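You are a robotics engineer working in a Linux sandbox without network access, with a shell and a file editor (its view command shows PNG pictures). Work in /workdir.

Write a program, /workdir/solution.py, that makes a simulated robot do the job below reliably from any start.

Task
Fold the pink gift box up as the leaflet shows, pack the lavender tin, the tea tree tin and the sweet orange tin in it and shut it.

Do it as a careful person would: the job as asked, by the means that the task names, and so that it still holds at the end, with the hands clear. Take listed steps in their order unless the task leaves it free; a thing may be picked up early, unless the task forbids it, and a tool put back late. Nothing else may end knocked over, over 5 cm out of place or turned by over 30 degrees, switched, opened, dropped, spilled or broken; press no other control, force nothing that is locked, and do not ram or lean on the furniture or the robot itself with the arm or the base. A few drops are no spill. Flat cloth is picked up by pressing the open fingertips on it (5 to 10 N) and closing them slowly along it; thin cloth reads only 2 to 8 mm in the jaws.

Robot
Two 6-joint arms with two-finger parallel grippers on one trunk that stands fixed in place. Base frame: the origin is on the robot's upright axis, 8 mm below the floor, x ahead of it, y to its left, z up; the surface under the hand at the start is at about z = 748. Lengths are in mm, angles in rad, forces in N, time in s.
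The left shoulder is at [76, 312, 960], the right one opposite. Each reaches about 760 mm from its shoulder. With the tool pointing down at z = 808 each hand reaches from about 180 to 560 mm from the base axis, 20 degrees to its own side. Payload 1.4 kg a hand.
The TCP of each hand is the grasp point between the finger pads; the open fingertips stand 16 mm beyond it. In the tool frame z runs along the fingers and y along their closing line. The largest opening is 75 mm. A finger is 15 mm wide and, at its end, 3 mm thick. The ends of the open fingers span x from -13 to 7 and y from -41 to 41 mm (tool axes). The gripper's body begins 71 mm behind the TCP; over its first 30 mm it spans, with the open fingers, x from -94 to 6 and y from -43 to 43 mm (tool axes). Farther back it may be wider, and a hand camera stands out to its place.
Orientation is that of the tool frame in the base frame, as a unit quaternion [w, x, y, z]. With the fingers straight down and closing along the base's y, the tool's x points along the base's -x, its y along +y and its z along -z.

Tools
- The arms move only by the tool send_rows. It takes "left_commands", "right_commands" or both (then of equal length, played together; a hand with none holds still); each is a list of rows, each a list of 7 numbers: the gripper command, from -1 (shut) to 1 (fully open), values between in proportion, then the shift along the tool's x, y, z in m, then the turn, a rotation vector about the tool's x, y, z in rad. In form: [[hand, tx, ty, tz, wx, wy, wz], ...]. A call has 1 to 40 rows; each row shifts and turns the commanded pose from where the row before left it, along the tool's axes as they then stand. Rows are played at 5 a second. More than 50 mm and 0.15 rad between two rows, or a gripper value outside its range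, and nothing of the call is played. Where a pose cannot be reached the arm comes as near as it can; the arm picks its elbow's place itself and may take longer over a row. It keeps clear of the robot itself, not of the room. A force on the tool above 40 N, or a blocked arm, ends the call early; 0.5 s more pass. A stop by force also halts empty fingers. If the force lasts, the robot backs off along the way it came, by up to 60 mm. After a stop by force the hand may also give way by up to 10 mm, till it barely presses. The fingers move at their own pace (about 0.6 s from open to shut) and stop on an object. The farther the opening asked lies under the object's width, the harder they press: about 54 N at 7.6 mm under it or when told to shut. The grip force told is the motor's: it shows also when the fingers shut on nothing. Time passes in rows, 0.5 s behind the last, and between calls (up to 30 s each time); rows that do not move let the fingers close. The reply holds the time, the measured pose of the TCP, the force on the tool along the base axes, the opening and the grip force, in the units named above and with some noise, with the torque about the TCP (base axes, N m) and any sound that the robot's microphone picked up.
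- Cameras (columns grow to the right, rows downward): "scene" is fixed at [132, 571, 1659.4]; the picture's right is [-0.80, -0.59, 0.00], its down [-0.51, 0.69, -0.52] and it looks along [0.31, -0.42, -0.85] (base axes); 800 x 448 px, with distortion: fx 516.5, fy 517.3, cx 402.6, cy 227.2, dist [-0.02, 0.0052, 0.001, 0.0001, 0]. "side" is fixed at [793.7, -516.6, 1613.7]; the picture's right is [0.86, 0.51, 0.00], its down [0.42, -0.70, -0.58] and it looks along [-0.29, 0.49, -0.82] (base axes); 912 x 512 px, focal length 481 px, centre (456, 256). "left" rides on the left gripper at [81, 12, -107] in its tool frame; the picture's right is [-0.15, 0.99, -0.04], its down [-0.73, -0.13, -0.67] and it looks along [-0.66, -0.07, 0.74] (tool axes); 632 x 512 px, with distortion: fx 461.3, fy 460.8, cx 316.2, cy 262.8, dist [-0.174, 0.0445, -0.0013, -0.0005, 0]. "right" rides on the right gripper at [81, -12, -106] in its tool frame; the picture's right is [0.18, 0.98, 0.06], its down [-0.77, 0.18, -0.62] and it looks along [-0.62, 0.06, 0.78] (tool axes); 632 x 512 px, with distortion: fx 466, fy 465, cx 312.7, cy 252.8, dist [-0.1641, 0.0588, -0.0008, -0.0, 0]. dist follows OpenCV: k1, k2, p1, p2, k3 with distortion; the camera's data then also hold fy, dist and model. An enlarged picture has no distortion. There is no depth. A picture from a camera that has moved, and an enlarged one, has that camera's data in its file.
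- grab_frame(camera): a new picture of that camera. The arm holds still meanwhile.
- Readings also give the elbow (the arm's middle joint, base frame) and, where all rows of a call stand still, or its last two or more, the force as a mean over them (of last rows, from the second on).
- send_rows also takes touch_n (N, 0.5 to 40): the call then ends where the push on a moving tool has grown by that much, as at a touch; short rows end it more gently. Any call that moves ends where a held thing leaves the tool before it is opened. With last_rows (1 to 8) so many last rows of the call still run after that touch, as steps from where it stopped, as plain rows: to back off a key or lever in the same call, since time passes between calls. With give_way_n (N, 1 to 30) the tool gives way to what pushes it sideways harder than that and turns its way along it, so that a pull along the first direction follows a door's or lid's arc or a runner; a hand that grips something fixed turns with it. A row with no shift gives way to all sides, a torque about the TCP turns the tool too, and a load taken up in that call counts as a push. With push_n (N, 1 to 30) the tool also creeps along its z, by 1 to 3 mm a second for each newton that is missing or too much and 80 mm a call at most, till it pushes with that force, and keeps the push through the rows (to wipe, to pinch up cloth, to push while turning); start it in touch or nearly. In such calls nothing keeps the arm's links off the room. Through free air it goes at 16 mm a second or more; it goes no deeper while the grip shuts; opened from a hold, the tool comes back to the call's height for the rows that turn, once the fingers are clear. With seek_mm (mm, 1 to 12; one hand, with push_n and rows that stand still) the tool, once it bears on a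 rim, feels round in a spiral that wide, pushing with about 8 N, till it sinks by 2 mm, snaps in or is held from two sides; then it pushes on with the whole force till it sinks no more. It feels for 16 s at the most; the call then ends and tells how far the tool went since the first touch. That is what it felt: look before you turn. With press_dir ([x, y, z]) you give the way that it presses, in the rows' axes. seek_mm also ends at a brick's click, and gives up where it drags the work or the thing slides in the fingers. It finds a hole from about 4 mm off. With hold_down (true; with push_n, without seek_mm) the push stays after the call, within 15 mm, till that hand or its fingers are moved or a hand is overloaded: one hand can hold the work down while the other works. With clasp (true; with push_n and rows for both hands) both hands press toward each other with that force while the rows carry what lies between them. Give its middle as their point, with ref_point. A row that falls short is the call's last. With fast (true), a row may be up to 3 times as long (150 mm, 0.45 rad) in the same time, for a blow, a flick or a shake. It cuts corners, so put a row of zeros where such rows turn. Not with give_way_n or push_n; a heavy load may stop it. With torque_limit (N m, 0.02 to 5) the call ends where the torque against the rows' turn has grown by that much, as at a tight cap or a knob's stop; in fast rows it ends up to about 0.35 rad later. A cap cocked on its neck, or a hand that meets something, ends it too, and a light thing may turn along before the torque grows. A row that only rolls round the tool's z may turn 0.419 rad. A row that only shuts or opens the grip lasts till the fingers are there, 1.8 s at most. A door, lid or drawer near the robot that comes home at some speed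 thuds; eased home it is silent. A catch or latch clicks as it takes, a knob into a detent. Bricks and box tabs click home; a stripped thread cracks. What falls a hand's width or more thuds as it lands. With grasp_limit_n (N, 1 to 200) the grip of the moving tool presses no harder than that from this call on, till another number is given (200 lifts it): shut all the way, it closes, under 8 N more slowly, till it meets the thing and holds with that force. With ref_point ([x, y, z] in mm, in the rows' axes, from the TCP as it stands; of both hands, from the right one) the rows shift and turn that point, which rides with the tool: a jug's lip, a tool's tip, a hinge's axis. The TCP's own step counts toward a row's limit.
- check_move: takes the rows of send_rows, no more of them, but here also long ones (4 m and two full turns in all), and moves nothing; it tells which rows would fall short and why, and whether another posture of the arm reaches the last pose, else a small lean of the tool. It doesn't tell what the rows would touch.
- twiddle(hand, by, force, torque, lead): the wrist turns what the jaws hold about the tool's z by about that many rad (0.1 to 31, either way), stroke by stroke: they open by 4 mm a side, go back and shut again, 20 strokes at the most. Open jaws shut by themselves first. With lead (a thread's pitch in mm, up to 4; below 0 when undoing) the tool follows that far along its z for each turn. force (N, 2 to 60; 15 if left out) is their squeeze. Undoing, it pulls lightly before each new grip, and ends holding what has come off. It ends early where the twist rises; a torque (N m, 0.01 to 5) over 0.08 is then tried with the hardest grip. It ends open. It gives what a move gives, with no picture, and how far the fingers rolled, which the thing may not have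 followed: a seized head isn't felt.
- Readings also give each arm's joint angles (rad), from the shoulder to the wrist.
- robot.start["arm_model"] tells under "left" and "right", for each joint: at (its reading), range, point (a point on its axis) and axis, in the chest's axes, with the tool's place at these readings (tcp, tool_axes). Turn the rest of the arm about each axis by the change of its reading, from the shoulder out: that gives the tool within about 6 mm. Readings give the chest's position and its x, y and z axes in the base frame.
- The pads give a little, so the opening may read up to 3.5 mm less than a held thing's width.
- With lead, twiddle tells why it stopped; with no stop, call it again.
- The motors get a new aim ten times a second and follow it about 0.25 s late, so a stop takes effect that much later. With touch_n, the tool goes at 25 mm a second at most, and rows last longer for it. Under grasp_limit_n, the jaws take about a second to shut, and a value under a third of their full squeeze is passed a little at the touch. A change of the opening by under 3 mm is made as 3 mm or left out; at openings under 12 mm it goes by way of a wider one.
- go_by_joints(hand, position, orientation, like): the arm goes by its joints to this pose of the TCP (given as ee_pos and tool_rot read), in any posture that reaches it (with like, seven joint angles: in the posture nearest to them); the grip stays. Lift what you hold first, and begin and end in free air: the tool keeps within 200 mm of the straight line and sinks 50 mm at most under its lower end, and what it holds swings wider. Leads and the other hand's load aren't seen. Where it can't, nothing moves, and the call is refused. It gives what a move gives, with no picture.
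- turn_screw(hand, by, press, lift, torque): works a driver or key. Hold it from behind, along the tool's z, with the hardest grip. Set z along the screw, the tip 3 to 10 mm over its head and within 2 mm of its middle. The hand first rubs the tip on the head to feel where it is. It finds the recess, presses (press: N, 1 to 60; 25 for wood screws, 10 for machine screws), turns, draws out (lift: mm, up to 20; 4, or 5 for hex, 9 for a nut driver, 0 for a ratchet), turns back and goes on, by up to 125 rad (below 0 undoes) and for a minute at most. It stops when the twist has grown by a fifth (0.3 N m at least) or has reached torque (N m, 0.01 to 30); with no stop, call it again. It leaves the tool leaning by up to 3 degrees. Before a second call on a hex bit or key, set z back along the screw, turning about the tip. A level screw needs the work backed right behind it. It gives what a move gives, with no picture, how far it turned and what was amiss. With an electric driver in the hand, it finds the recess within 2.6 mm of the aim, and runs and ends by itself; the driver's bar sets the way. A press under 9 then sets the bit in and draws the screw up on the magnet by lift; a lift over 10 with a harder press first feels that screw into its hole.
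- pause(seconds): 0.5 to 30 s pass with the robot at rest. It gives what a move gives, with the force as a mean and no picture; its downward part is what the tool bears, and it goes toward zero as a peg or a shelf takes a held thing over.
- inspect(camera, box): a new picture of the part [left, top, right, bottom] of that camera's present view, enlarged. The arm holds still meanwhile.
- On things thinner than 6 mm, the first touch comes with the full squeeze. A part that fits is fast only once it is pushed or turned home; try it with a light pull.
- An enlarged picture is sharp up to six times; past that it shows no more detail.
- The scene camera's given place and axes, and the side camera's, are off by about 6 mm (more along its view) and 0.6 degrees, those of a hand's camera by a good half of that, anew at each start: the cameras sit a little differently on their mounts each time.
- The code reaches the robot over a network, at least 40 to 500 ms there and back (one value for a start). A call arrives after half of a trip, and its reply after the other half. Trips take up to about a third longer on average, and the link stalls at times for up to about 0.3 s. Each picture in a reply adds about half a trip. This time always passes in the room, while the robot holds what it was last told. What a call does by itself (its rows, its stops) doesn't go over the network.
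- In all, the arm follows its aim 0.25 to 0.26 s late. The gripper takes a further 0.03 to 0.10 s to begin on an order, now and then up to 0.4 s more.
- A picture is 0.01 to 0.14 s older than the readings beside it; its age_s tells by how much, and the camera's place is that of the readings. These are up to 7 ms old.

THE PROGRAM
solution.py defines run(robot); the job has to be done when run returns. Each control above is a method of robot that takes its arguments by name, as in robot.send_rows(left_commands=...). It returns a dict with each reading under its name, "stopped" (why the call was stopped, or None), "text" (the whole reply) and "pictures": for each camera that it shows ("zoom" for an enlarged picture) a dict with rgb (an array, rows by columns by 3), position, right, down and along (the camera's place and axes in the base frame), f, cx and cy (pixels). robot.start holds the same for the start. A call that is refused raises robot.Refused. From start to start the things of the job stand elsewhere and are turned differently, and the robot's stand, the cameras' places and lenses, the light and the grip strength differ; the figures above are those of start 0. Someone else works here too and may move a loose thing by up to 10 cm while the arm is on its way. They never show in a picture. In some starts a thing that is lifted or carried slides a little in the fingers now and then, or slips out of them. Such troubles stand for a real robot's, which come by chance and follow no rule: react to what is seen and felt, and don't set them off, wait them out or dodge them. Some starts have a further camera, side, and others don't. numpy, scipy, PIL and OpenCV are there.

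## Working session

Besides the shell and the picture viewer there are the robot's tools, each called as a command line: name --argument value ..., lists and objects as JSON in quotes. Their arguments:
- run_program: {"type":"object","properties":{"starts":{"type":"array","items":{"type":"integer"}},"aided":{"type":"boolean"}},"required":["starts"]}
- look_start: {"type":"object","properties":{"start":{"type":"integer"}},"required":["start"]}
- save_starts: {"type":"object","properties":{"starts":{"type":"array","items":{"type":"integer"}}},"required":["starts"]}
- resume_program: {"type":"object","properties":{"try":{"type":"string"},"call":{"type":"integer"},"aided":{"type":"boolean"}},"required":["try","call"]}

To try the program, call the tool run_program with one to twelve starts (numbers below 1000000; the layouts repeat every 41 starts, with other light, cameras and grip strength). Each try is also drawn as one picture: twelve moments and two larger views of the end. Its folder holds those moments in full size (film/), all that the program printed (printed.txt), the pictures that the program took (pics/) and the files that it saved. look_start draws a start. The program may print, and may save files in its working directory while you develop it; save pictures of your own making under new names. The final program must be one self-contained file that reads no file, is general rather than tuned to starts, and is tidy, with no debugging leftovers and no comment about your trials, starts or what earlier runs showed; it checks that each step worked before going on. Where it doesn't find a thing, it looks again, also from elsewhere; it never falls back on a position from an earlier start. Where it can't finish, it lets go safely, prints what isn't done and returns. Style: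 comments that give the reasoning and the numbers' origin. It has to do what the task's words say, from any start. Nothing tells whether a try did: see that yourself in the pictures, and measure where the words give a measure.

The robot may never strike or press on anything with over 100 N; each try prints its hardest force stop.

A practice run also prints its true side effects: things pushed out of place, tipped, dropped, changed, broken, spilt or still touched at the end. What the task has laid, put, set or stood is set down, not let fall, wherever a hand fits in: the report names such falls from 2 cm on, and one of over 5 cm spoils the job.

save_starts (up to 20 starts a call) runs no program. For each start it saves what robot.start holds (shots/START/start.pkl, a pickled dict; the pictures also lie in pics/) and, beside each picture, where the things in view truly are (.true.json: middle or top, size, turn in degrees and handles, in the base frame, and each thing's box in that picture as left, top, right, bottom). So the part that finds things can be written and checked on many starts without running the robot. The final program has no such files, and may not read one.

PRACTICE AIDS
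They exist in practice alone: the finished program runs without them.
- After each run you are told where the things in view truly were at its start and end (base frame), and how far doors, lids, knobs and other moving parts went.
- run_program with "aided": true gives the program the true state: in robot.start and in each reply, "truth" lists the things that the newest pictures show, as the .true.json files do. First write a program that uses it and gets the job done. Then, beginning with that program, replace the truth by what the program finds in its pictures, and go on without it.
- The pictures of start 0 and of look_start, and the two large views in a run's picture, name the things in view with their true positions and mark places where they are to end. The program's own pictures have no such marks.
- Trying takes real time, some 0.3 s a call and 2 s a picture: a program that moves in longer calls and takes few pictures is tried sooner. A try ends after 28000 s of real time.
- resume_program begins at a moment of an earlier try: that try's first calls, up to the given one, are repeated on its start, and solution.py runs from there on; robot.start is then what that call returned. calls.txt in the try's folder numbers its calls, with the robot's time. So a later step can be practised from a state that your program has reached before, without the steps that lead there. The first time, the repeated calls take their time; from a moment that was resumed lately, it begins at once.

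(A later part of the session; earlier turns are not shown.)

```bash
cd /workdir && cat src/20_box.py src/55_look.py; cat dev/e35.py dev/devtools.py dev/full.py dev/sum.sh dev/det.sh
```

```text
# ---------------------------------------------------------------------------
# The box. Its frame lies in the middle of the floor panel, half way through the card:
# x along the long side, y towards the lid, z up. Sizes are measured from enlarged pictures
# of the flat blank. Panels that come in pairs end in "+" or "-", the sign of their x.
# ---------------------------------------------------------------------------

SKIN = 1.4              # half the card's thickness
CREASE_MOMENT = 1.5     # N mm that each mm of a crease resists with, from pushing on the card
SIDE_X, WALL_Y, EAR_Y = 96.5, 61.6, 58.2
TOP_Y, INNER_Y, LID_Y, FLAP_Y, WING_X = 109.6, 116.4, 109.5, 222.2, 92.2


def mirrored(half):
    return half + [(-x, y) for x, y in half[::-1]]


class Panel:
    """A flat piece of the blank that turns about a crease in its parent."""

    def __init__(self, parent, crease, outward, outline):
        self.parent = parent
        self.outward = np.r_[outward, 0.0]              # from the crease to the free edge
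        self.pivot = self.outward * crease
        self.axis = np.cross(self.outward, Z)           # a positive angle folds it up
        outline = np.array(outline, float)
        if cv2.contourArea(outline.astype(np.float32), True) < 0:
            outline = outline[::-1]
        self.outline = outline                          # counter-clockwise
        rim = [a + share * (b - a) for a, b in zip(outline, np.roll(outline, -1, axis=0))
               for share in np.arange(0, 1, 7 / np.linalg.norm(b - a))]
        low, high = outline.min(0), outline.max(0)
        face = [(x, y) for x in np.arange(low[0], high[0], 16) for y in np.arange(low[1], high[1], 16)
                if cv2.pointPolygonTest(outline.astype(np.float32), (x, y), True) > 5]
        self.points = np.c_[rim + face, np.zeros(len(rim + face))]      # for keeping hands clear
        self.moment = CREASE_MOMENT * np.ptp(outline @ self.axis[:2])


def blank_panels():
    panels = {
        "floor": Panel(None, 0, (1, 0), mirrored([(SIDE_X, -WALL_Y), (SIDE_X, WALL_Y)])),
        "front": Panel("floor", WALL_Y, (0, -1), mirrored([(98, -WALL_Y), (98, -TOP_Y)])),
        "top": Panel("front", TOP_Y, (0, -1), mirrored([(94, -TOP_Y), (94, -INNER_Y)])),
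        "inner": Panel("top", INNER_Y, (0, -1), mirrored(
            [(93.7, -INNER_Y), (91.2, -163), (72, -163), (69, -166), (39, -166), (36, -163)])),
        "back": Panel("floor", WALL_Y, (0, 1), mirrored([(96.9, WALL_Y), (96.9, LID_Y)])),
        "lid": Panel("back", LID_Y, (0, 1), mirrored([(WING_X, LID_Y), (WING_X, FLAP_Y)])),
        "flap": Panel("lid", FLAP_Y, (0, 1), mirrored([(87.6, FLAP_Y), (76, 262.7)])),
    }
    pairs = {
        "side": ("floor", SIDE_X, (1, 0),
                 [(SIDE_X, -EAR_Y), (145, -EAR_Y), (145, EAR_Y), (SIDE_X, EAR_Y)]),
        "front ear": ("side", EAR_Y, (0, -1), [(100.2, -EAR_Y), (143.2, -EAR_Y), (143.2, -98.3),
                                               (133.2, -118.6), (100.2, -118.6)]),
        "back ear": ("side", EAR_Y, (0, 1), [(100.2, EAR_Y), (143.2, EAR_Y), (143.2, 93.4),
                                             (132.5, 114), (100.2, 114)]),
        "wing": ("lid", WING_X, (1, 0), [(WING_X, 216.8), (132.4, 201), (132.4, 160), (125.1, 145),
                                         (117.4, 132.7), (109.1, 123), (99.1, 117), (WING_X, 116)]),
    }
    for name, (parent, crease, outward, outline) in pairs.items():
        for mark, sign in (("+", 1), ("-", -1)):
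            panels[name + mark] = Panel(parent + mark if parent in pairs else parent, crease,
                                        np.multiply(outward, (sign, 1)),
                                        np.multiply(outline, (sign, 1)))
    return panels


PANELS = blank_panels()
NAMES = list(PANELS)
CREASES = NAMES[1:]
EARS = ["front ear+", "front ear-", "back ear+", "back ear-"]


def panel_poses(angles):
    """Rotation and shift that take each panel from the flat blank to the folded box."""
    poses = {"floor": (np.eye(3), np.zeros(3))}
    for name in CREASES:
        panel = PANELS[name]
        R, t = poses[panel.parent]
        turn = rot(panel.axis * angles.get(name, 0.0))
        poses[name] = R @ turn, t + R @ (panel.pivot - turn @ panel.pivot)
    return poses


def blank_map():
    """Which panel each square mm of the blank belongs to; the floor's middle is at [300, 300]."""
    numbers = np.full((600, 600), -1, np.int32)
    for number, panel in enumerate(PANELS.values()):
        cv2.fillPoly(numbers, [np.round(panel.outline[:, ::-1] + 300).astype(np.int32)], number)
    return numbers


def panel_at(points, numbers=blank_map()):
    cells = np.clip(points[..., :2] + 300.5, 0, 599).astype(int)
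    return numbers[cells[..., 0], cells[..., 1]]


def blank_edges():
    """Points 4 mm apart along the cut edges and creases: place, outward normal, panel, and if cut."""
    edges = []
    for number, panel in enumerate(PANELS.values()):
        corners = panel.outline @ np.eye(2, 3)
        for a, b in zip(corners, np.roll(corners, -1, axis=0)):
            length, normal = np.linalg.norm(b - a), np.cross(unit(b - a), Z)
            beyond = panel_at((a + b) / 2 + 1.1 * normal)
            if length > 8 and (beyond < 0 or beyond > number):
                edges += [(a + s * unit(b - a), normal, number, beyond < 0)
                          for s in np.linspace(2.5, length - 2.5, int(length / 4))]
    return map(np.array, zip(*edges))


EDGE_POINTS, EDGE_NORMALS, EDGE_OWNERS, EDGE_CUT = blank_edges()


def carried(name):
    """The panel and all that hang on it."""
    return [name] + [child for other in CREASES if PANELS[other].parent == name
                     for child in carried(other)]


# ---------------------------------------------------------------------------
# Looking
# ---------------------------------------------------------------------------

def box_places(view):
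    """Where a picture's pink has the box's outline: the best x, y and yaw, and the best near the last yaw."""
    belief, cell, half = view.belief, 7, 46
    pink, valid = view.from_above(view.pink, cell)
    if valid.sum() < 500:
        return []
    valid = valid.astype(np.float32)
    pink = np.clip(pink, *np.percentile(pink[valid > 0], [20, 97])).astype(np.float32) * valid
    ray, places = belief.box_pose()[0] - view.pose()[0], []
    forms = [panel_poses({**belief.angles(), **{name: rad(angle) for name, (angle, _) in outcome.items()}})
             for outcome in belief.outcomes or [{}]]
    for poses, yaw in itertools.product(forms, rad(np.arange(0, 360, 4))):
        shape = np.zeros((2 * half + 1,) * 2, np.float32)
        for name, (R, t) in poses.items():
            corners = (PANELS[name].outline @ R[:, :2].T + t) @ about(2, yaw).T
            corners = (corners - np.outer(corners[:, 2], ray / ray[2]))[:, 1::-1] / cell + half
            cv2.fillPoly(shape, [np.round(corners).astype(np.int32)], 1)
        # The correlation of the box's outline with pinkness, over the cells in view around it.
        around = cv2.dilate(shape, np.ones((9, 9)))
        inner, whole, inner_sum, whole_sum, squares = (
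            cv2.filter2D(image, -1, kernel, borderType=cv2.BORDER_CONSTANT) for image, kernel in
            ((valid, shape), (valid + 1e-4, around), (pink, shape), (pink, around), (pink ** 2, around)))
        spread = (inner - inner ** 2 / whole + 30) * (squares - whole_sum ** 2 / whole + 3)
        score = (inner_sum - inner * whole_sum / whole) / np.sqrt(np.maximum(spread, 1))
        if score.max() > 0.6:
            places.append((score.max(), *CORNER + cell * np.array(np.unravel_index(score.argmax(), score.shape)), yaw))
    near = [place for place in places if abs(wrap(place[3] - belief.place()[2])) < rad(45)]
    return [place[1:] for place in sorted({max(some) for some in (places, near) if some})]


def place_box(view, place):
    """Take the box to be there; a search gives its place only relative to the camera, whose own is uncertain."""
    belief = view.belief
    belief.reset(belief.at["box"][[0, 1, 3]], place, [200, 200, 1])
    (position, axes), index = view.pose(), np.r_[view.index, belief.at["box"]]
    aim, heading = (belief.box_pose()[0] - position) @ axes, belief.box_pose()[1][:, 0] @ axes

    def in_camera(x):
        (position, axes), (origin, turn) = view.pose(x), belief.box_pose(x)
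        ray = axes @ aim
        miss = origin - position - ray * (origin - position)[2] / ray[2]
        return np.r_[miss[:2], axes @ heading @ turn[:, 1]]

    spread = np.multiply([5, 5, 0.04], 2 if belief.folded() else 1)     # folds blur the outline
    belief.update(index, belief.jacobian(in_camera, belief.x, index), np.zeros(3), spread)


def find_box(*views):
    """Search whole pictures for the box, and note the place that shows best in all of them together."""
    belief, fits = views[0].belief, []
    before, outcomes, yaw = belief.snapshot(), belief.outcomes, belief.place()[2]
    for number, view in enumerate(views):
        for place in box_places(view):
            place_box(view, place)
            if recognise(views[number:] + views[:number]):
                score = sum(np.sum(edges_found(each, belief.x) - FOUND) for each in views)
                # Shut, it looks alike from both sides; it has hardly been turned round.
                fits.append((score + 40 * np.cos(place[2] - yaw), belief.snapshot()))
            belief.restore(before)
            belief.outcomes = outcomes
    return keep_best(belief, fits)


def glance(rig, arm):
    """Look at the box from where the hand is, just before that goes down to it."""
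    belief, view = rig.belief, rig.view(arm.hand)
    before = belief.snapshot()
    agreed = fit_box(view)
    found = edges_found(view, belief.x)
    if len(found) > 40 and max(agreed, found.sum()) < 0.45 * len(found):
        belief.restore(before)
        raise Failed("the box is not as it was")


def close_up(rig, target):
    """The fixed camera's enlarged picture of 200 mm around the target."""
    view = View(rig.belief, "scene", rig.robot.start["pictures"]["scene"])
    size = np.array(view.rgb.shape[1::-1])
    half = size * min(0.5, 200 * view.focal[1] / np.linalg.norm(target - view.position) / size[1])
    middle = np.clip(view.pixels(target), half, size - half)
    return rig.view("scene", [int(v) for v in np.r_[middle - half, middle + half]])


def look_at(rig, arm, target, distance, shun=()):
    """Take a picture of the target from above, or aslant in a posture unlike the shunned ones."""
    position, lens = arm.mount
    turns = orientations(110, 16, 0.75)
    axes, farther = np.tile(turns, (3, 1, 1)), np.repeat([0, 0.15, 0.35], len(turns))
    rays = axes @ lens @ unit([0, -0.18, 1])        # the fingers hide the picture's lower half
    tips = target - distance * (1 + farther[:, None]) * rays + axes @ (TIP - position)
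    (q, _), (room, centres), other = arm.joints(tips, axes), leeway(arm, tips, axes), rig.other(arm)
    room = np.min([room, arm_gap(centres[:, 0], balls(other.chain, other.goal, other.grip)) - 20,
                   tips[:, 2] - free_height(rig.belief)], axis=0)
    price = np.arccos(np.clip(-rays[:, 2], -1, 1)) + 0.1 * np.linalg.norm(q - arm.goal, axis=1)
    if len(shun):
        price = 5 * np.maximum(price, 0.9) - np.linalg.norm((q[:, None] - shun) * [1, 1, 1, 1, 1, 0.5], axis=2).min(1)
    rise(rig, arm)
    arm.grip = 0.0
    swing_to(rig, arm, q[np.argmax(worth(room) - 25 * price - 90 * farther)])
    return rig.view(arm.hand)


def sweep(rig):
    """Pictures of the table within reach, one after the other; the first four cover most of it."""
    for x, y in ((400, 80), (420, 320), (420, -200), (420, -420), (560, 160), (540, 400), (300, 200),
                 (560, -80), (300, -20), (340, 480), (540, -380), (320, -560)):
        arm = rig.left if y > -50 else rig.right
        park(rig, rig.other(arm))
        yield look_at(rig, arm, np.array([x, y, rig.belief.table()]), 400)


def search_box(rig):
    """Find the box with the fixed camera, or else by looking over the table with the hands."""
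    for arm in rig.arms.values():
        park(rig, arm)
    if not (find_box(rig.view("scene")) or any(map(find_box, sweep(rig)))):
        raise Failed("the box is nowhere to be seen")


def observe(rig):
    """Look the box over until its place and all its creases are known."""
    belief, postures = rig.belief, []
    known, outcomes = belief.snapshot(), belief.outcomes
    for attempt in range(5):
        unsure = [name for name, spread in belief.spreads().items()
                  if spread > LOOSE or any(name in outcome for outcome in belief.outcomes[1:])]
        target = sum(card.min(0) + card.max(0) for card in (belief.card(), belief.card(unsure or NAMES))) / 4
        arm = min(rig.arms.values(), key=lambda arm: np.linalg.norm(arm.chain.base - target))
        park(rig, rig.other(arm))
        views = []
        for _ in range(2 if unsure else 1):     # a panel that is seen edge-on hardly shows
            views.append(look_at(rig, arm, target, 370, shun=postures))
            postures.append(arm.goal)
        views.append(close_up(rig, target))
        if SHUT in outcomes and any(map(find_tins, views)):
            outcomes = belief.outcomes = [AJAR]     # open or shut, the walls have the same outline; the tins tell
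        if not recognise(views):
            belief.restore(known)           # whatever an earlier round has made of it was a mistake
            belief.outcomes = outcomes
            if attempt > 1 or not find_box(*views):
                belief.doubt(belief.folded(), 15)
                if not find_box(*views):
                    search_box(rig)
        elif attempt < 2 and misplaced(views):
            belief.doubt(misplaced(views), 20)
        elif attempt > 0 or max(belief.spreads().values()) < LOOSE:
            for name, spread in belief.spreads().items():
                if spread > LOOSE:          # hidden from all sides
                    belief.expect(name, belief.angles()[name], 3)
            if front_stands(belief) and inner_height(belief) > 15:
                belief.assume(caught(90))   # pink on pink, the inner wall hardly shows; but only it holds the front up
            if rig.set_down:
                belief.tins.update(find_tins(views[0]))
            return
    belief.restore(known)
    belief.outcomes = outcomes
    raise Failed("the box does not look as it should")


def survey(rig):
    """Learn both arms' errors from pictures of the flat blank, whose shape is known, and map the table."""
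    belief, views = rig.belief, []
    for arm in rig.arms.values():
        rig.anchor(arm)
        arm.grip = 0.0
    search_box(rig)
    views.append(rig.view("scene"))
    for arm in (rig.right, rig.left):
        park(rig, rig.other(arm))
        postures = []
        for distance in (400, 330, 300, 280, 280):
            views.append(look_at(rig, arm, belief.on_panel("floor", 30 * Y), distance, shun=postures))
            postures.append(arm.goal)
            if not recognise(views[-1:]):
                find_box(views[-1])
    for number, view in enumerate(sweep(rig)):
        views.append(view)
        belief.tins.update(find_tins(view))
        if number >= 3 and len(belief.tins) == len(TIN_RINGS):
            break
    if not belief.tins:
        raise Failed("the tins are nowhere to be seen")
    belief.clutter = Clutter(views, belief.tins.values())
RESUME='/workdir/runs/RUN/cp_CALL.pkl'; FIRST=7
_fb=follow_both
def follow_both(rig,*ways):
    global SPLIT
    SPLIT=99; _fb(rig,*ways); SPLIT=0


# ---- dev only ----
import pickle, time, traceback, sys
from PIL import Image
np.set_printoptions(precision=1,suppress=True,linewidth=220)
_out=open('log.txt','w'); _det=open('detail.txt','w')
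def D(*a): print(*a,file=_det,flush=True)
def P(*a): print(*a,file=_out,flush=True); D(*a)
class _V:
    f=open('views.pkl','wb')
    def append(s,d):
        d['view']['rgb']=cv2.imencode('.png',d['view']['rgb'],[cv2.IMWRITE_PNG_COMPRESSION,1])[1]; d['view']['hidden']=cv2.imencode('.png',d['view']['hidden'])[1]; pickle.dump(d,s.f); s.f.flush()
TRUTH={}; VIEWS=_V(); MOVES=[]; QUIET={'swing_to','rise','park'}
SHORT={'right side':'side+','left side':'side-','right front ear':'front ear+','left front ear':'front ear-','right back ear':'back ear+','left back ear':'back ear-','front wall':'front','wall top':'top','inner wall':'inner','back wall':'back','lid':'lid','lid flap':'flap','right lid wing':'wing+','left lid wing':'wing-'}
class Spy:
    def __init__(s,robot):
        s._r=robot; s.start=robot.start; s.Refused=robot.Refused; s.n=0; s.t=0; s.fresh=set(); s.note(robot.start)
    def note(s,r):
        if 'truth' in r: s.fresh=set()
        for t in r.get('truth',[]):
            k=SHORT.get(t['name'][14:],t['name']); TRUTH[k]=t; s.fresh.add(k)
        s.t=r.get('time_s',s.t); s.last=r
    def __getattr__(s,k):
        def f(**kw):
            s.n+=1
            try: r=getattr(s._r,k)(**kw)
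            except s.Refused as e: P('   REFUSED',s.n,k,str(e)[:200]); raise
            s.note(r)
            if k not in('send_rows','go_by_joints','pause') and 'heard' in r.get('text',''): P('   !!',s.n,k,'HEARD',r['text'][r['text'].index('heard'):][:40])
            if k in('send_rows','go_by_joints','pause'):
                ex=[l for l in r['text'].split('\n') if not l.startswith(('left_','right_','chest','time','right joints','left joints','stops so far'))]
                if ex: P('   !!',s.n,' | '.join(ex)[:160])
            return r
        return f
def true_box(fresh=None):
    b=TRUTH['pink gift box']; c=np.array(b['centre'],float); yaw=rad(b['yaw'])
    ks=[k for k in CREASES if k in TRUTH and (fresh is None or k in fresh) and k in('side+','side-','front','back','lid','flap','inner','top')]
    if len(ks)>2 and not b.get('tilt'):
        ps=panel_poses(tangles()); A=np.array([np.zeros(3)]+[ps[k][0]@PANELS[k].pivot+ps[k][1] for k in ks])@[1,1j,0]; B=np.array([c]+[TRUTH[k]['pivot'] for k in ks])@[1,1j,0]
        y=np.angle(np.sum((B-B.mean())*np.conj(A-A.mean()))); yaw+=np.clip(wrap(y-yaw),-.009,.009); m=B.mean()-A.mean()*np.exp(1j*yaw); c[:2]+=np.clip([m.real-c[0],m.imag-c[1]],-.5,.5)
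    return np.r_[c,yaw]
def tangles(): return {k:rad(TRUTH[k]['now']) for k in CREASES if k in TRUTH}
def short(k): return k.replace('front ear','fe').replace('back ear','be').replace('side','s').replace('wing','w')
_last={}
def tstate(rig,full=False):
    if 'pink gift box' not in TRUTH: return ''
    b=TRUTH['pink gift box']
    now={'box':f"{[int(v) for v in b['centre']]},{b['yaw']%360:.0f},t{b.get('tilt')}",**{short(k):f"{TRUTH[k]['now']+0:.0f}".replace('-0','0') for k in CREASES if k in TRUTH}}
    out=' '.join(f'{k}={v}' for k,v in now.items() if (v!='0' if full else _last.get(k,'0')!=v)); _last.update(now); return out
def inbox(rig,p):
    o,R=rig.belief.box_pose(); return (p-o)@R
def S(rig,name): D(f'{rig.robot.n} {rig.robot.t:.0f}s ==',name,tstate(rig,True))
def fmt(v): return ','.join(f'{a:.0f}' if abs(a)>9.9 else f'{a:.1f}' for a in v)
_play=Rig.play; PEAK={}
def play(rig,moves,*args,**kw):
    f=sys._getframe(1)
    while f.f_code.co_name in('move','shove','travel'): f=f.f_back
    try: _play(rig,moves,*args,**kw)
    finally:
        MOVES.extend((rig.robot.n,f.f_code.co_name,a.hand,a.goal,a.q,a.heading,a.force,a.command) for a in moves)
        a=list(moves)[0]; ts=tstate(rig); B=rig.belief.box_pose()[1]
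        for k,v in tangles().items(): PEAK[k]=max(PEAK.get(k,-9),v)
        if ts or f.f_code.co_name not in QUIET: D(rig.robot.n,f.f_code.co_name.replace('experiment',''),a.hand[0],fmt(inbox(rig,a.pose()[0])),'err',fmt((a.pose()[0]-a.pose(a.goal)[0])@B),'F',fmt(a.force@B),f'|{np.linalg.norm(a.felt):.0f}|',*(['open',a.opening,a.squeeze] if 1<a.opening<74 else []),ts)
Rig.play=play
_view=Rig.view; KEEP=True
def view(rig,camera,box=None):
    v=_view(rig,camera,box); d=dict(vars(v)); d.pop('belief'); d.pop('smooth'); d.pop('pink')
    if KEEP: VIEWS.append(dict(view=d,n=rig.robot.n,who=sys._getframe(1).f_code.co_name,x=rig.belief.x.copy(),P=rig.belief.P.copy(),truth=dict(TRUTH),fresh=set(rig.robot.fresh),q={h:a.q for h,a in rig.arms.items()},opening={h:a.opening for h,a in rig.arms.items()},tbox=true_box(rig.robot.fresh) if 'pink gift box' in TRUTH else None))
    return v
Rig.view=view
_seen={}
def compare(rig,full=False):
    b=rig.belief; pl=b.place(); A={k:np.degrees(v) for k,v in b.angles().items()}
    out=f'at {pl[0]:.0f},{pl[1]:.0f},{np.degrees(pl[2])%360:.0f}'; T=None
    if 'pink gift box' in TRUTH:
        tb=true_box(rig.robot.fresh); e=b.x[b.at['box']]-tb; e[3]=np.degrees(wrap(e[3])); out+=' e('+','.join(f'{v:.0f}' for v in e).replace('-0','0')+')'; T={k:np.degrees(v) for k,v in tangles().items()}
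    for k in CREASES:
        t=T.get(k,0) if T else A[k]; old=_seen.get(k,(0,0))
        if full and abs(t)>1 or abs(old[0]-A[k])>2.5 or abs(old[1]-t)>2.5:
            out+=f' {short(k)}={A[k]:.0f}'+(f'/{t:.0f}' if abs(t-A[k])>1.5 else '')+(f'^{np.degrees(PEAK[k]):.0f}' if k in PEAK and np.degrees(PEAK[k])>max(t,old[1])+8 else ''); _seen[k]=A[k],t
    PEAK.clear(); return out
_observe=observe
def observe(rig):
    n=rig.robot.n
    try: _observe(rig)
    finally: P(f'  {rig.robot.n} {rig.robot.t:.0f}s obs[{rig.robot.n-n}]',compare(rig))
_perform=perform
def perform(plan):
    loc=plan.gi_frame.f_locals; rig=loc['rig']; name=plan.__name__; args=[(fmt(np.r_[v[:2],np.degrees(v[2])]) if k=='goal' else f'{np.degrees(v):.0f}' if k=='angle' else short(str(v))) for k,v in loc.items() if k!='rig']
    def spy():
        sc=next(plan); loc=plan.gi_frame.f_locals; P(rig.robot.n,name.upper(),*args,f'score {sc:.0f}'); yield sc
        next(plan,None)
    _perform(spy())
_glance=glance
def glance(rig,arm):
    p=inbox(rig,arm.pose()[0]); _glance(rig,arm); D(rig.robot.n,'glance',arm.hand[0],fmt(inbox(rig,arm.pose()[0])-p))
def checkpoint(rig,name):
    r=rig.robot; rig.take(r.pause(seconds=.5)); b=rig.belief
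    state=dict(belief={k:v for k,v in vars(b).items() if k not in('chains','clutter')},clutter=b.clutter and {k:v for k,v in vars(b.clutter).items() if k!='belief'},arms={h:{k:v for k,v in vars(a).items() if k not in('belief','chain')} for h,a in rig.arms.items()},start=START,truth=TRUTH,n=r.n,rig={k:v for k,v in vars(rig).items() if k not in('robot','belief','arms','left','right')})
    pickle.dump(state,open(f'cp_{name}.pkl','wb')); D('CHECKPOINT',name,r.n); open('cps.txt','a').write(f'{name} {r.n}\n')
def restore(rig,st):
    vars(rig.belief).update(st['belief']); vars(rig).update(st['rig'])
    if not hasattr(rig,'clicked'): rig.clicked=False
    if st.get('clutter'):
        c=rig.belief.clutter=Clutter.__new__(Clutter); vars(c).update(st['clutter']); c.belief=rig.belief
    for h,a in rig.arms.items(): vars(a).update(st['arms'][h])
_attempt=attempt; CPS=True
def attempt(rig,step,*details,**kw):
    if CPS: checkpoint(rig,f'{rig.robot.n+1}')
    _attempt(rig,step,*details,**kw)
def snap(rig,name,cam='side',at=(0,0,20),w=170):
    v=View(rig.belief,cam,PICS[cam]); o,R=rig.belief.box_pose(); c=o+R@np.array(at,float); u=v.pixels(c); w=w*v.focal[0]/np.linalg.norm(c-v.position)
    r=rig.robot.inspect(camera=cam,box=[int(u[0]-w),int(u[1]-w*.56),int(u[0]+w),int(u[1]+w*.56)])
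    Image.fromarray(r['pictures']['zoom']['rgb']).save(f's{rig.robot.n:04d}_{name}.png')
def tinerr(rig):
    return ' '.join(f"{k[:3]} {fmt(v)}"+(f" e({fmt(v-np.array(TRUTH[k].get('top',TRUTH[k].get('centre'))))})" if k in TRUTH else '') for k,v in rig.belief.tins.items())
RESUME=None; FIRST=0; LAST=99
def experiment(rig):
    def logged(stage):
        def f(rig):
            t=time.time(); stage(rig); P(f'## {rig.robot.n} {rig.robot.t:.0f}s {stage.__name__} done ({time.time()-t:.0f}s real)',*([compare(rig),tinerr(rig)] if stage in(survey,pack_tins) else []))
        return f
    P('UNDONE',work(rig,[(n,logged(s)) for n,s in STAGES[FIRST:LAST]]))
def run(robot):
    global PICS,START
    spy=Spy(robot)
    if RESUME:
        st=pickle.load(open(RESUME,'rb')); spy.start=st['start']; TRUTH.update({**st['truth'],**TRUTH}); spy.n=st['n']
    START=spy.start; PICS=START['pictures']; rig=Rig(spy)
    if RESUME: restore(rig,st); compare(rig)
    try: experiment(rig)
    except Exception as e:
        P('EXC',repr(e)[:300],[f'{f.name}:{f.lineno}' for f in traceback.extract_tb(e.__traceback__)][2:]); D(traceback.format_exc())
    P('END',rig.robot.n,compare(rig,True)); pickle.dump(START,open('start.pkl','wb')); pickle.dump(MOVES,open('moves.pkl','wb'))
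SPLIT=0
_follow=follow
def follow(rig,way,**kw):
    if not SPLIT: return _follow(rig,way,**kw)
    for i in range(0,len(way.tips),SPLIT): _follow(rig,way[i:i+SPLIT],**kw)
_follow_both=follow_both
def follow_both(rig,*ways):
    if not SPLIT: return _follow_both(rig,*ways)
    for i in range(0,len(ways[0].tips),SPLIT):
        _follow_both(rig,*[w[i:i+SPLIT] for w in ways]); B=rig.belief.box_pose()[1]
        for w in ways[1:]: a=w.arm; D('    ',a.hand[0],fmt(inbox(rig,a.pose()[0])),'err',fmt((a.pose()[0]-a.pose(a.goal)[0])@B),'F',fmt(a.force@B))

#!/bin/bash
# dev/sum.sh RUNDIR [from-call] [to-call]: compact log
awk -v a=${2:-0} -v b=${3:-99999} '/^[0-9]/{on=($1>=a && $1<=b)} on' /workdir/runs/$1/log.txt | grep -v "^##\|^END" | sed 's/ obs\[/[/; s/\] at /] /; s/ score / #/; s/ (the readings are.*//; s/; the commanded pose.*//; s/stopped in row/row/; s/.attempt., .perform., .perform., .spy.,//' | awk '/^[0-9]/{printf "\n%s", $0; next} {sub(/^ *[0-9]+ [0-9]+s/,""); sub(/ e\([^)]*\)/,""); gsub(/  +/," "); printf " %s", substr($0,1,150)}'; echo
#!/bin/bash
# dev/det.sh RUNDIR from to [exclude-regex]
awk -v a=$2 -v b=$3 '$1+0>0{on=($1+0>=a && $1+0<=b)} on' /workdir/runs/$1/detail.txt | grep -Ev "${4:-CHECK}" | sed 's/F 0.0,0.0,0.0 //; s/F 0.0,0.0,/Fz /' | cut -c1-170
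```

```bash
cd /workdir && cat solution.py | head -40; sed -n '1140,1186p' runs/104_start836/calls.txt | cut -c1-140
```

```text
from PIL import Image
def run(robot):
    for cam in ('side','scene'):
        r=robot.grab_frame(camera=cam)
        b=[t for t in r['truth'] if t['name']=='pink gift box'][0]; open('t.txt','a').write(str(b)+'\n')
        k=[v for v in b.values() if isinstance(v,list) and len(v)==4]
        if k:
            l,t,rr,bb=k[0]; u,v=(l+rr)/2,(t+bb)/2
            robot.inspect(camera=cam,box=[int(u-110),int(v-75),int(u+110),int(v+49)])
1140 2135.7 s check_move
1141 2137.6 s send_rows
1142 2138.0 s check_move
1143 2139.2 s send_rows
1144 2139.6 s check_move
1145 2141.1 s send_rows
1146 2141.5 s check_move
1147 2144.7 s send_rows
1148 2145.1 s grab_frame
1149 2145.8 s check_move
1150 2148.6 s send_rows
1151 2149.1 s check_move
1152 2155.4 s send_rows
1153 2155.8 s check_move
1154 2157.3 s send_rows
1155 2157.7 s check_move
1156 2159.5 s send_rows
1157 2159.9 s check_move
1158 2161.8 s send_rows
1159 2162.2 s check_move
1160 2164.2 s send_rows
1161 2164.6 s check_move
1162 2166.1 s send_rows
1163 2166.5 s check_move
1164 2168.1 s send_rows
1165 2168.5 s check_move
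1166 2170.0 s send_rows
1167 2170.4 s check_move
1168 2172.0 s send_rows
1169 2172.4 s check_move
1170 2173.9 s send_rows
1171 2174.3 s check_move
1172 2175.8 s send_rows
1173 2176.3 s check_move
1174 2178.0 s send_rows
1175 2178.4 s check_move
1176 2181.3 s send_rows
1177 2181.8 s check_move
1178 2186.5 s send_rows
1179 2186.9 s check_move
1180 2189.4 s send_rows
1181 2195.4 s pause
1182 2195.8 s check_move
1183 2197.4 s send_rows
1184 2197.8 s check_move
1185 2200.8 s send_rows
1186 2201.3 s check_move
```

```bash
cd /workdir && ls runs/104_start836 runs/107*; ls runs | tail -22; ls runs/104_start836/film; cat runs/104_start836/printed.txt; cat src/40_arm.py | sed -n 1,150p
```

```text
runs/104_start836:
calls.txt
film
film.png
pics
printed.txt
solution.py

runs/107_start836:
calls.txt
film
film.png
pics
printed.txt
solution.py
t.txt
102_start447
102_start448
102_start449
102_start450
103_start442
104_start820
104_start821
104_start822
104_start825
104_start827
104_start828
104_start830
104_start831
104_start832
104_start833
104_start836
104_start852
105_start833
105_start836
105_start852
106_start836
107_start836
00_0s.png
01_74s.png
02_143s.png
03_292s.png
04_456s.png
05_794s.png
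06_995s.png
07_1366s.png
08_1685s.png
09_2318s.png
10_2539s.png
11_2719s.png
Backing off: the box does not look as it should
Backing off: the box does not look as it should
Backing off: the box does not look as it should
Not done: shutting the lid


# ---------------------------------------------------------------------------
# Moving the arms
# ---------------------------------------------------------------------------

STIFFNESS = np.array([80, 80, 80, 10, 10, 10]) * 1e3    # N mm per rad, from pressing on the table
STICTION = np.array([4, 14, 9, 8, 9, 7]) * 1e-3         # rad that each joint trails its command
FLEX = 0.085            # the gears give by this share of what the motors do, unseen by the readings
MOST_LAG = 178.0        # mm; a tool that lags its command by about 200 counts as blocked
FULL_OPENING = 75.0
EMPTY = 1.6             # shut fingers read up to 1.2 mm, and 2.2 or more with the card between them


def quaternion(R):
    vector = rotvec(R)
    angle = np.linalg.norm(vector)
    return [float(v) for v in np.r_[np.cos(angle / 2), np.sin(angle / 2) * unit(vector)]]


class Arm:
    """One arm: its readings, the pose last commanded, and paths turned into rows."""

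    def __init__(self, belief, hand, start):
        self.belief, self.hand, self.chain = belief, hand, belief.chains[hand]
        self.read(start)
        self.command = self.q.copy()        # joints of the commanded pose
        self.goal = self.q.copy()           # joints that this command is meant to give
        self.heading = np.zeros(6)          # which way each joint last moved, -1 to 1
        self.droop = np.zeros(6)            # what each joint has been found to fall short by
        self.force = np.zeros(3)            # what the fingertip is told to press with
        self.bearing = 0.0                  # where between the fingers, along the tool's y
        self.grip = FULL_OPENING
        self.adrift = True                  # the robot's commanded pose may differ from ours
        self.aim = self.q.copy()            # the last goal that was tried for
        self.shunned = []                   # such goals at which the present step has failed
        picture = start["pictures"][hand]
        p, R = self.chain.forward(self.q)
        axes = np.array([picture[key] for key in ("right", "down", "along")]).T
        self.mount = R.T @ (picture["position"] - p), R.T @ axes
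        fit_fingers(View(belief, hand, picture, self), self.opening)

    def read(self, reply):
        q = self.chain.from_reading(reply[self.hand + "_joint angles"])
        # The angles are rounded to 1 mrad, the position more finely: let it correct them.
        J = self.chain.tip_jacobian(q)
        miss = reply[self.hand + "_ee_pos"] - self.chain.forward(q)[0]
        self.q = q + J @ np.linalg.solve(J.T @ J + 1e4 * np.eye(3), miss)
        self.opening = reply[self.hand + "_opening"]
        self.squeeze = reply[self.hand + "_grasp_force"]
        self.felt = np.array(reply[self.hand + "_force"], float)  # DEV

    def give(self, q, force, bearing):
        """How far the motors lag their command while the fingertip presses with that force."""
        J = self.chain.tip_jacobian(q + self.belief.joint_error(self.hand, q, self.belief.x), bearing)
        return (J @ np.asarray(force, float)[..., None])[..., 0] / STIFFNESS

    def slack(self):
        """True less read angles from the load, and from 0.15 degrees of play in the first gear."""
        return self.heading * [-0.0026, 0, 0, 0, 0, 0] - FLEX * self.give(self.q, self.force, self.bearing)

    def pose(self, q=None):
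        """True fingertip and tool axes, by default as now read."""
        p, R = self.belief.tool_pose(self.hand, self.q + self.slack() if q is None else q)
        return p + R @ TIP, R

    def loaded(self, q, force, bearing):
        """The command under which the fingertip, held at joints q, presses with that force."""
        give = (1 + FLEX) * self.give(q, force, bearing)
        lag = np.linalg.norm(self.chain.forward(q + give)[0] - self.chain.forward(q)[0], axis=-1, keepdims=True)
        return q + give * MOST_LAG / np.maximum(lag, MOST_LAG)

    def joints(self, tips, axes):
        return self.belief.joints_for(self.hand, np.asarray(tips, float), np.asarray(axes))

    def rest(self):
        """Joint angles that fold the arm away to its own side, with the hand high up."""
        return np.array([0.35 * np.sign(self.chain.base[1]), 0.0, 1.75, 1.25, 0.0, 0.0])

    def line(self, poses, step=15.0):
        """Joint goals, one a row, along straight lines through these (fingertip, axes) poses."""
        tips, axes = [], []
        tip, R = self.pose(self.goal)
        for next_tip, next_R in poses:
            turn = rotvec(next_R @ R.T)
            count = int(np.ceil(max(np.linalg.norm(next_tip - tip), 170 * np.linalg.norm(turn), 0.1) / step))
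            for share in np.arange(1, count + 1) / count:
                tips.append(tip + share * (next_tip - tip))
                axes.append(rot(share * turn) @ R)
            tip, R = next_tip, next_R
        goals, room = self.joints(tips, axes)
        if room.min() < -0.02:
            raise Failed(f"the {self.hand} hand cannot reach along its way")
        return goals

    def swing(self, goal):
        """Joint goals straight to the given one, eased at both ends."""
        coarse = self.chain.forward(np.linspace(self.goal, goal, 9))
        length = max(np.linalg.norm(np.diff(coarse[0], axis=0), axis=1).sum() / 26,
                     sum(np.linalg.norm(rotvec(b @ a.T)) for a, b in zip(coarse[1], coarse[1][1:])) / 0.085)
        share = np.linspace(0, 1, int(length) + 3)[1:, None]
        return self.goal + share ** 2 * (3 - 2 * share) * (goal - self.goal)

    def rows(self, goal, force, grip):
        """Rows that lead the soft joints to the goal, ahead by their friction and load."""
        self.heading = np.clip(self.heading + (goal - self.goal) / 0.003, -1, 1)
        self.aim, self.goal, self.force, self.grip = goal, goal, force, float(np.clip(grip, 0, FULL_OPENING))
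        command = self.loaded(goal, force, self.bearing) + STICTION * self.heading + self.droop
        return self.rows_to(np.clip(command, self.chain.low + 0.03, self.chain.high - 0.03))

    def steps(self, goals, forces=None, grips=None):
        """(joint goal, fingertip force, opening) for each row; the last two stay if not given."""
        return list(zip(goals, np.broadcast_to(self.force if forces is None else forces, (len(goals), 3)),
                        np.broadcast_to(self.grip if grips is None else grips, len(goals))))

    def relax(self):
        """After a stop the robot counts its rows from about where the arm has got to."""
        self.command, self.goal, self.force = self.q.copy(), self.q.copy(), np.zeros(3)
        self.adrift = True

    def rows_to(self, command):
        (p, next_p), (R, next_R) = self.chain.forward(np.array([self.command, command]))
        shift, turn = R.T @ (next_p - p), rotvec(R.T @ next_R)
        if np.linalg.norm(shift) > 48 or np.linalg.norm(turn) > 0.145:      # a row's limits
            return self.rows_to((self.command + command) / 2) + self.rows_to(command)
        self.command = command
        return [[2 * self.grip / FULL_OPENING - 1, *map(float, shift / 1000), *map(float, turn)]]


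class Rig:
    """Both arms and the cameras, with the belief that they feed."""

    def __init__(self, robot):
        self.robot = robot
        self.belief = Belief(robot.start)
        self.arms = {hand: Arm(self.belief, hand, robot.start) for hand in HANDS}
        self.left, self.right = self.arms["left"], self.arms["right"]
        self.clicked = False                # the microphone has heard the front's tabs go home
        self.set_down = set()               # the tins that were still in the fingers where they were let go

    def other(self, arm):
        return self.left if arm is self.right else self.right

    def take(self, reply):
        for arm in self.arms.values():
            arm.read(reply)
            if reply["stopped"]:
                arm.relax()
        self.listen(reply)
```

```bash
cd /workdir && cat dev/tucks.py; n=$(grep CLOSE_LID runs/105_start836/log.txt | head -1 | cut -d' ' -f1); dev/det.sh 105_start836 $n $((n+90))
```

```text
from off import *
import re
for run in sys.argv[1:]:
    d='/workdir/runs/'+run; L=open(d+'/detail.txt').read().split('\n')
    n0=[int(l.split()[0]) for l in L if 'CLOSE_LID' in l][0]
    cp=min(int(l.split()[0]) for l in open(d+'/cps.txt') if int(l.split()[0])>=n0-60); rig=cprig(f'{d}/cp_{cp}.pkl'); b=rig.belief
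    f=open(d+'/views.pkl','rb'); X_=None
    while True:
        v=pickle.load(f)
        if v['n']>n0+30: b.x=v['x']; break
    st={}; S={}
    for l in L:
        if 'obs[' in l: continue
        st.update(re.findall(r' (back|lid|flap)=(-?\d+)',l))
        if l[:1].isdigit(): S[int(l.split()[0])]=dict(st)
    print(run); o,B=b.box_pose(); rows={}
    for n,name,h,goal,q,head,force,cmd in pickle.load(open(d+'/moves.pkl','rb')):
        if n0<n<n0+54 and name=='follow_both':
            a=rig.arms[h]; a.q,a.heading,a.force=q,head,force; t,R=a.pose(); tg,Rg=a.pose(goal); p=b.in_box(t); ax=B.T@R; axg=B.T@Rg
            if h=='right': rear=p+28*ax[:,1]*np.sign(ax[1,1]); s=f"R rear {rear[1]:.0f},{rear[2]:.0f} lean {np.degrees(np.arctan(ax[2,1]/ax[1,1])):.0f}/{np.degrees(np.arctan(axg[2,1]/axg[1,1])):.0f} F {(force@B)[1]:.1f},{force[2]:.0f}"
            else: s=f"L {p[1]:.0f},{p[2]:.0f} e{(t-tg)[2]:.0f}"; lz=ax
            rows[n]=rows.get(n,'')+' '+s
    for n,s in list(rows.items())[:7]: print(' ',s,*S[n].values())
    print('  left z',lz[:,2].round(2),'x',lz[:,0].round(2))
1240 CLOSE_LID score 20
1247 glance l -0.2,0.1,-0.1
1249 sink l 1.4,-55,66 err -0.1,-2.6,-1.6 |1| 
1251 land l 2.5,-55,53 err 0.9,-2.5,-2.4 Fz -2.5 |5| box=[392, -128, 746],178,t0
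1253 land l 1.8,-55,54 err 0.2,-2.7,-1.7 Fz -5.0 |6| 
1255 hold l 3.1,-54,54 err 1.2,1.6,0.1 Fz -11 |15| front=90
1258 glance r -2.0,0.7,0.0
1260 sink r -31,218,79 err -1.2,1.5,1.1 |2| open 49.6 0.1 
1262 follow r -29,36,72 err 1.2,0.5,-0.2 F -0.0,-1.5,-2.7 |5| open 49.8 0.0 back=90 lid=49 be-=90
1264 close_lid l 3.4,-55,53 err 0.9,0.3,-0.9 |2| 
1266 close_lid l 2.6,-89,67 err -0.4,1.3,0.6 |3| front=89
1268 follow_both r -29,33,68 err 0.9,0.9,0.2 F -0.0,-1.5,-6.0 |4| open 49.6 0.2 lid=58
1270 tuck_flap l -2.3,-58,101 err -1.8,-2.2,-0.3 |5| 
1272 follow_both l -4.0,-54,91 err -0.9,1.2,-1.3 F -0.0,2.0,-0.9 |3| flap=77
1274 follow_both l -4.7,-51,88 err -0.5,2.8,1.9 F -0.0,3.2,-0.8 |5| back=91 flap=90
1276 follow_both l -7.4,-47,87 err -3.0,3.9,6.6 F -0.0,3.5,-0.6 |3| box=[393, -127, 746],178,t0 back=90 lid=59 flap=101
1278 follow_both l -7.9,-45,83 err -4.4,0.8,4.8 F 0.0,3.4,-0.4 |7| flap=110
1280 follow_both l -2.8,-47,71 err 0.3,2.5,3.2 F -0.0,3.2,-0.1 |3| lid=64 flap=111
1282 follow_both l -2.3,-50,60 err 0.3,1.6,2.2 F 0.0,2.7,0.3 |3| lid=72 flap=110
1284 follow_both l -2.7,-71,57 err 0.6,-0.2,-0.9 |2| lid=80 flap=97
1286 rise l -2.8,-71,180 err 0.5,0.1,1.5 |1| be+=90
1290 follow_both r -28,26,50 err 1.7,-0.3,1.1 F 0.0,-3.5,-13 |14| open 50.0 1.1 lid=91 flap=89
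1293 let_go r -29,27,49 err 1.0,1.2,0.2 |4| open 49.8 0.0 lid=92
1295 rise r -31,26,180 err -0.9,-0.2,2.3 |1| open 49.6 0.0 back=87 lid=91 be+=89 be-=89
evidence [-75, -1355]
  1306 2431s obs[11] at 388,-130,178 e(-5,-3,-4,0) top=90 back=86 lid=91 flap=88^111
## 1306 2431s shut_box done (128s real)
UNDONE []
END 1310 at 388,-130,178 e(-5,-3,-4,0) front=89 top=90 inner=90 back=86 lid=91 flap=88 s+=90 s-=90 fe+=90 fe-=90 be+=90 be-=90 w+=90/88 w-=90/92
```

resume_program --try "104_start836" --call 1160 --aided true

```text
start 836: the program ran to its end; ended at 2166 s after 2 calls; force stops 0; side effects: gift box lid is still touched; picture: runs/108_start836/film.png
truly, at the start (base frame, mm): pink gift box middle [432.0, -145.0, 746.0], turned -171.0 degrees; lavender tin middle [400.0, 144.0, 758.0], turned -79.0 degrees; pink gift box inside top [433.0, -147.0, 748.0], turned -171.0 degrees; tea tree tin middle [545.0, 233.0, 758.0], turned -89.0 degrees; sweet orange tin middle [457.0, 197.0, 758.0], turned -135.0 degrees; pink gift box right front ear middle [300.0, -77.0, 746.0], turned to -0.0 degrees (shut 90.0, open 0.0); pink gift box right side middle [313.0, -164.0, 746.0], turned to 0.0 degrees (shut 90.0, open 0.0); pink gift box front wall middle [419.0, -60.0, 746.0], turned to -0.0 degrees (shut 90.0, open 0.0); pink gift box wall top middle [415.0, -33.0, 746.0], turned to -0.0 degrees (shut 90.0, open 0.0); pink gift box inner wall middle [411.0, -6.0, 746.0], turned to -0.0 degrees (shut 90.0, open 0.0); pink gift box right back ear middle [327.0, -248.0, 746.0], turned to 0.0 degrees (shut 90.0, open 0.0); pink gift box back wall middle [446.0, -230.0, 746.0], turned to -0.0 degrees (shut 90.0, open 0.0); pink gift box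 left front ear middle [538.0, -40.0, 746.0], turned to -0.0 degrees (shut 90.0, open 0.0); pink gift box right lid wing middle [350.0, -329.0, 746.0], turned to 0.0 degrees (shut 90.0, open 0.0); pink gift box left side middle [552.0, -126.0, 746.0], turned to 0.0 degrees (shut 90.0, open 0.0); pink gift box lid middle [458.0, -309.0, 746.0], turned to -0.0 degrees (shut 90.0, open 0.0)
truly, at the end (base frame, mm): pink gift box middle [378.0, -74.0, 746.0], turned 180.0 degrees; lavender tin middle [435.0, -82.0, 756.0], turned -161.0 degrees; pink gift box inside top [378.0, -75.0, 748.0], turned 180.0 degrees; tea tree tin middle [321.0, -81.0, 756.0], turned 164.0 degrees; sweet orange tin middle [380.0, -77.0, 756.0], turned -168.0 degrees; pink gift box lid flap middle [378.0, -41.0, 870.0], turned to 72.5 degrees (shut 90.0, open 0.0); pink gift box lid middle [378.0, -97.0, 837.0], turned to 41.4 degrees (shut 90.0, open 0.0); pink gift box wall top middle [378.0, -15.0, 794.0], turned to 90.2 degrees (shut 90.0, open 0.0); pink gift box back wall middle [378.0, -135.0, 771.0], turned to 90.6 degrees (shut 90.0, open 0.0); pink gift box left back ear middle [448.0, -132.0, 770.0], turned to 90.5 degrees (shut 90.0, open 0.0); pink gift box left lid wing middle [470.0, -82.0, 827.0], turned to 91.4 degrees (shut 90.0, open 0.0); pink gift box inner wall middle [378.0, -19.0, 771.0], turned to 89.0 degrees (shut 90.0, open 0.0); pink gift box front wall middle [378.0, -12.0, 771.0], turned to 89.4 degrees (shut 90.0, open 0.0); pink gift box right front ear middle [311.0, -15.0, 770.0], turned to 89.6 degrees (shut 90.0, open 0.0); pink gift box right lid wing middle [284.0, -82.0, 827.0], turned to 81.6 degrees (shut 90.0, open 0.0); pink gift box left side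 middle [475.0, -74.0, 771.0], turned to 90.2 degrees (shut 90.0, open 0.0)
truly, parts that move: pink gift box right front ear turns from 90 (shut) to 0 (open) degrees: -0 at the start, -0 to 90 on the way, 89.6 at the end; pink gift box right side turns from 90 (shut) to 0 (open) degrees: 0 at the start, 0 to 90.5 on the way, 90.5 at the end; pink gift box front wall turns from 90 (shut) to 0 (open) degrees: -0 at the start, -0 to 90.5 on the way, 89.4 at the end; pink gift box wall top turns from 90 (shut) to 0 (open) degrees: -0 at the start, -0 to 90.2 on the way, 90.2 at the end; pink gift box inner wall turns from 90 (shut) to 0 (open) degrees: -0 at the start, -0 to 89 on the way, 89 at the end; pink gift box right back ear turns from 90 (shut) to 0 (open) degrees: 0 at the start, 0 to 90.7 on the way, 90.7 at the end; pink gift box back wall turns from 90 (shut) to 0 (open) degrees: -0 at the start, -0 to 90.6 on the way, 90.6 at the end; pink gift box left front ear turns from 90 (shut) to 0 (open) degrees: -0 at the start, -0 to -0 on the way, -0 at the end
```

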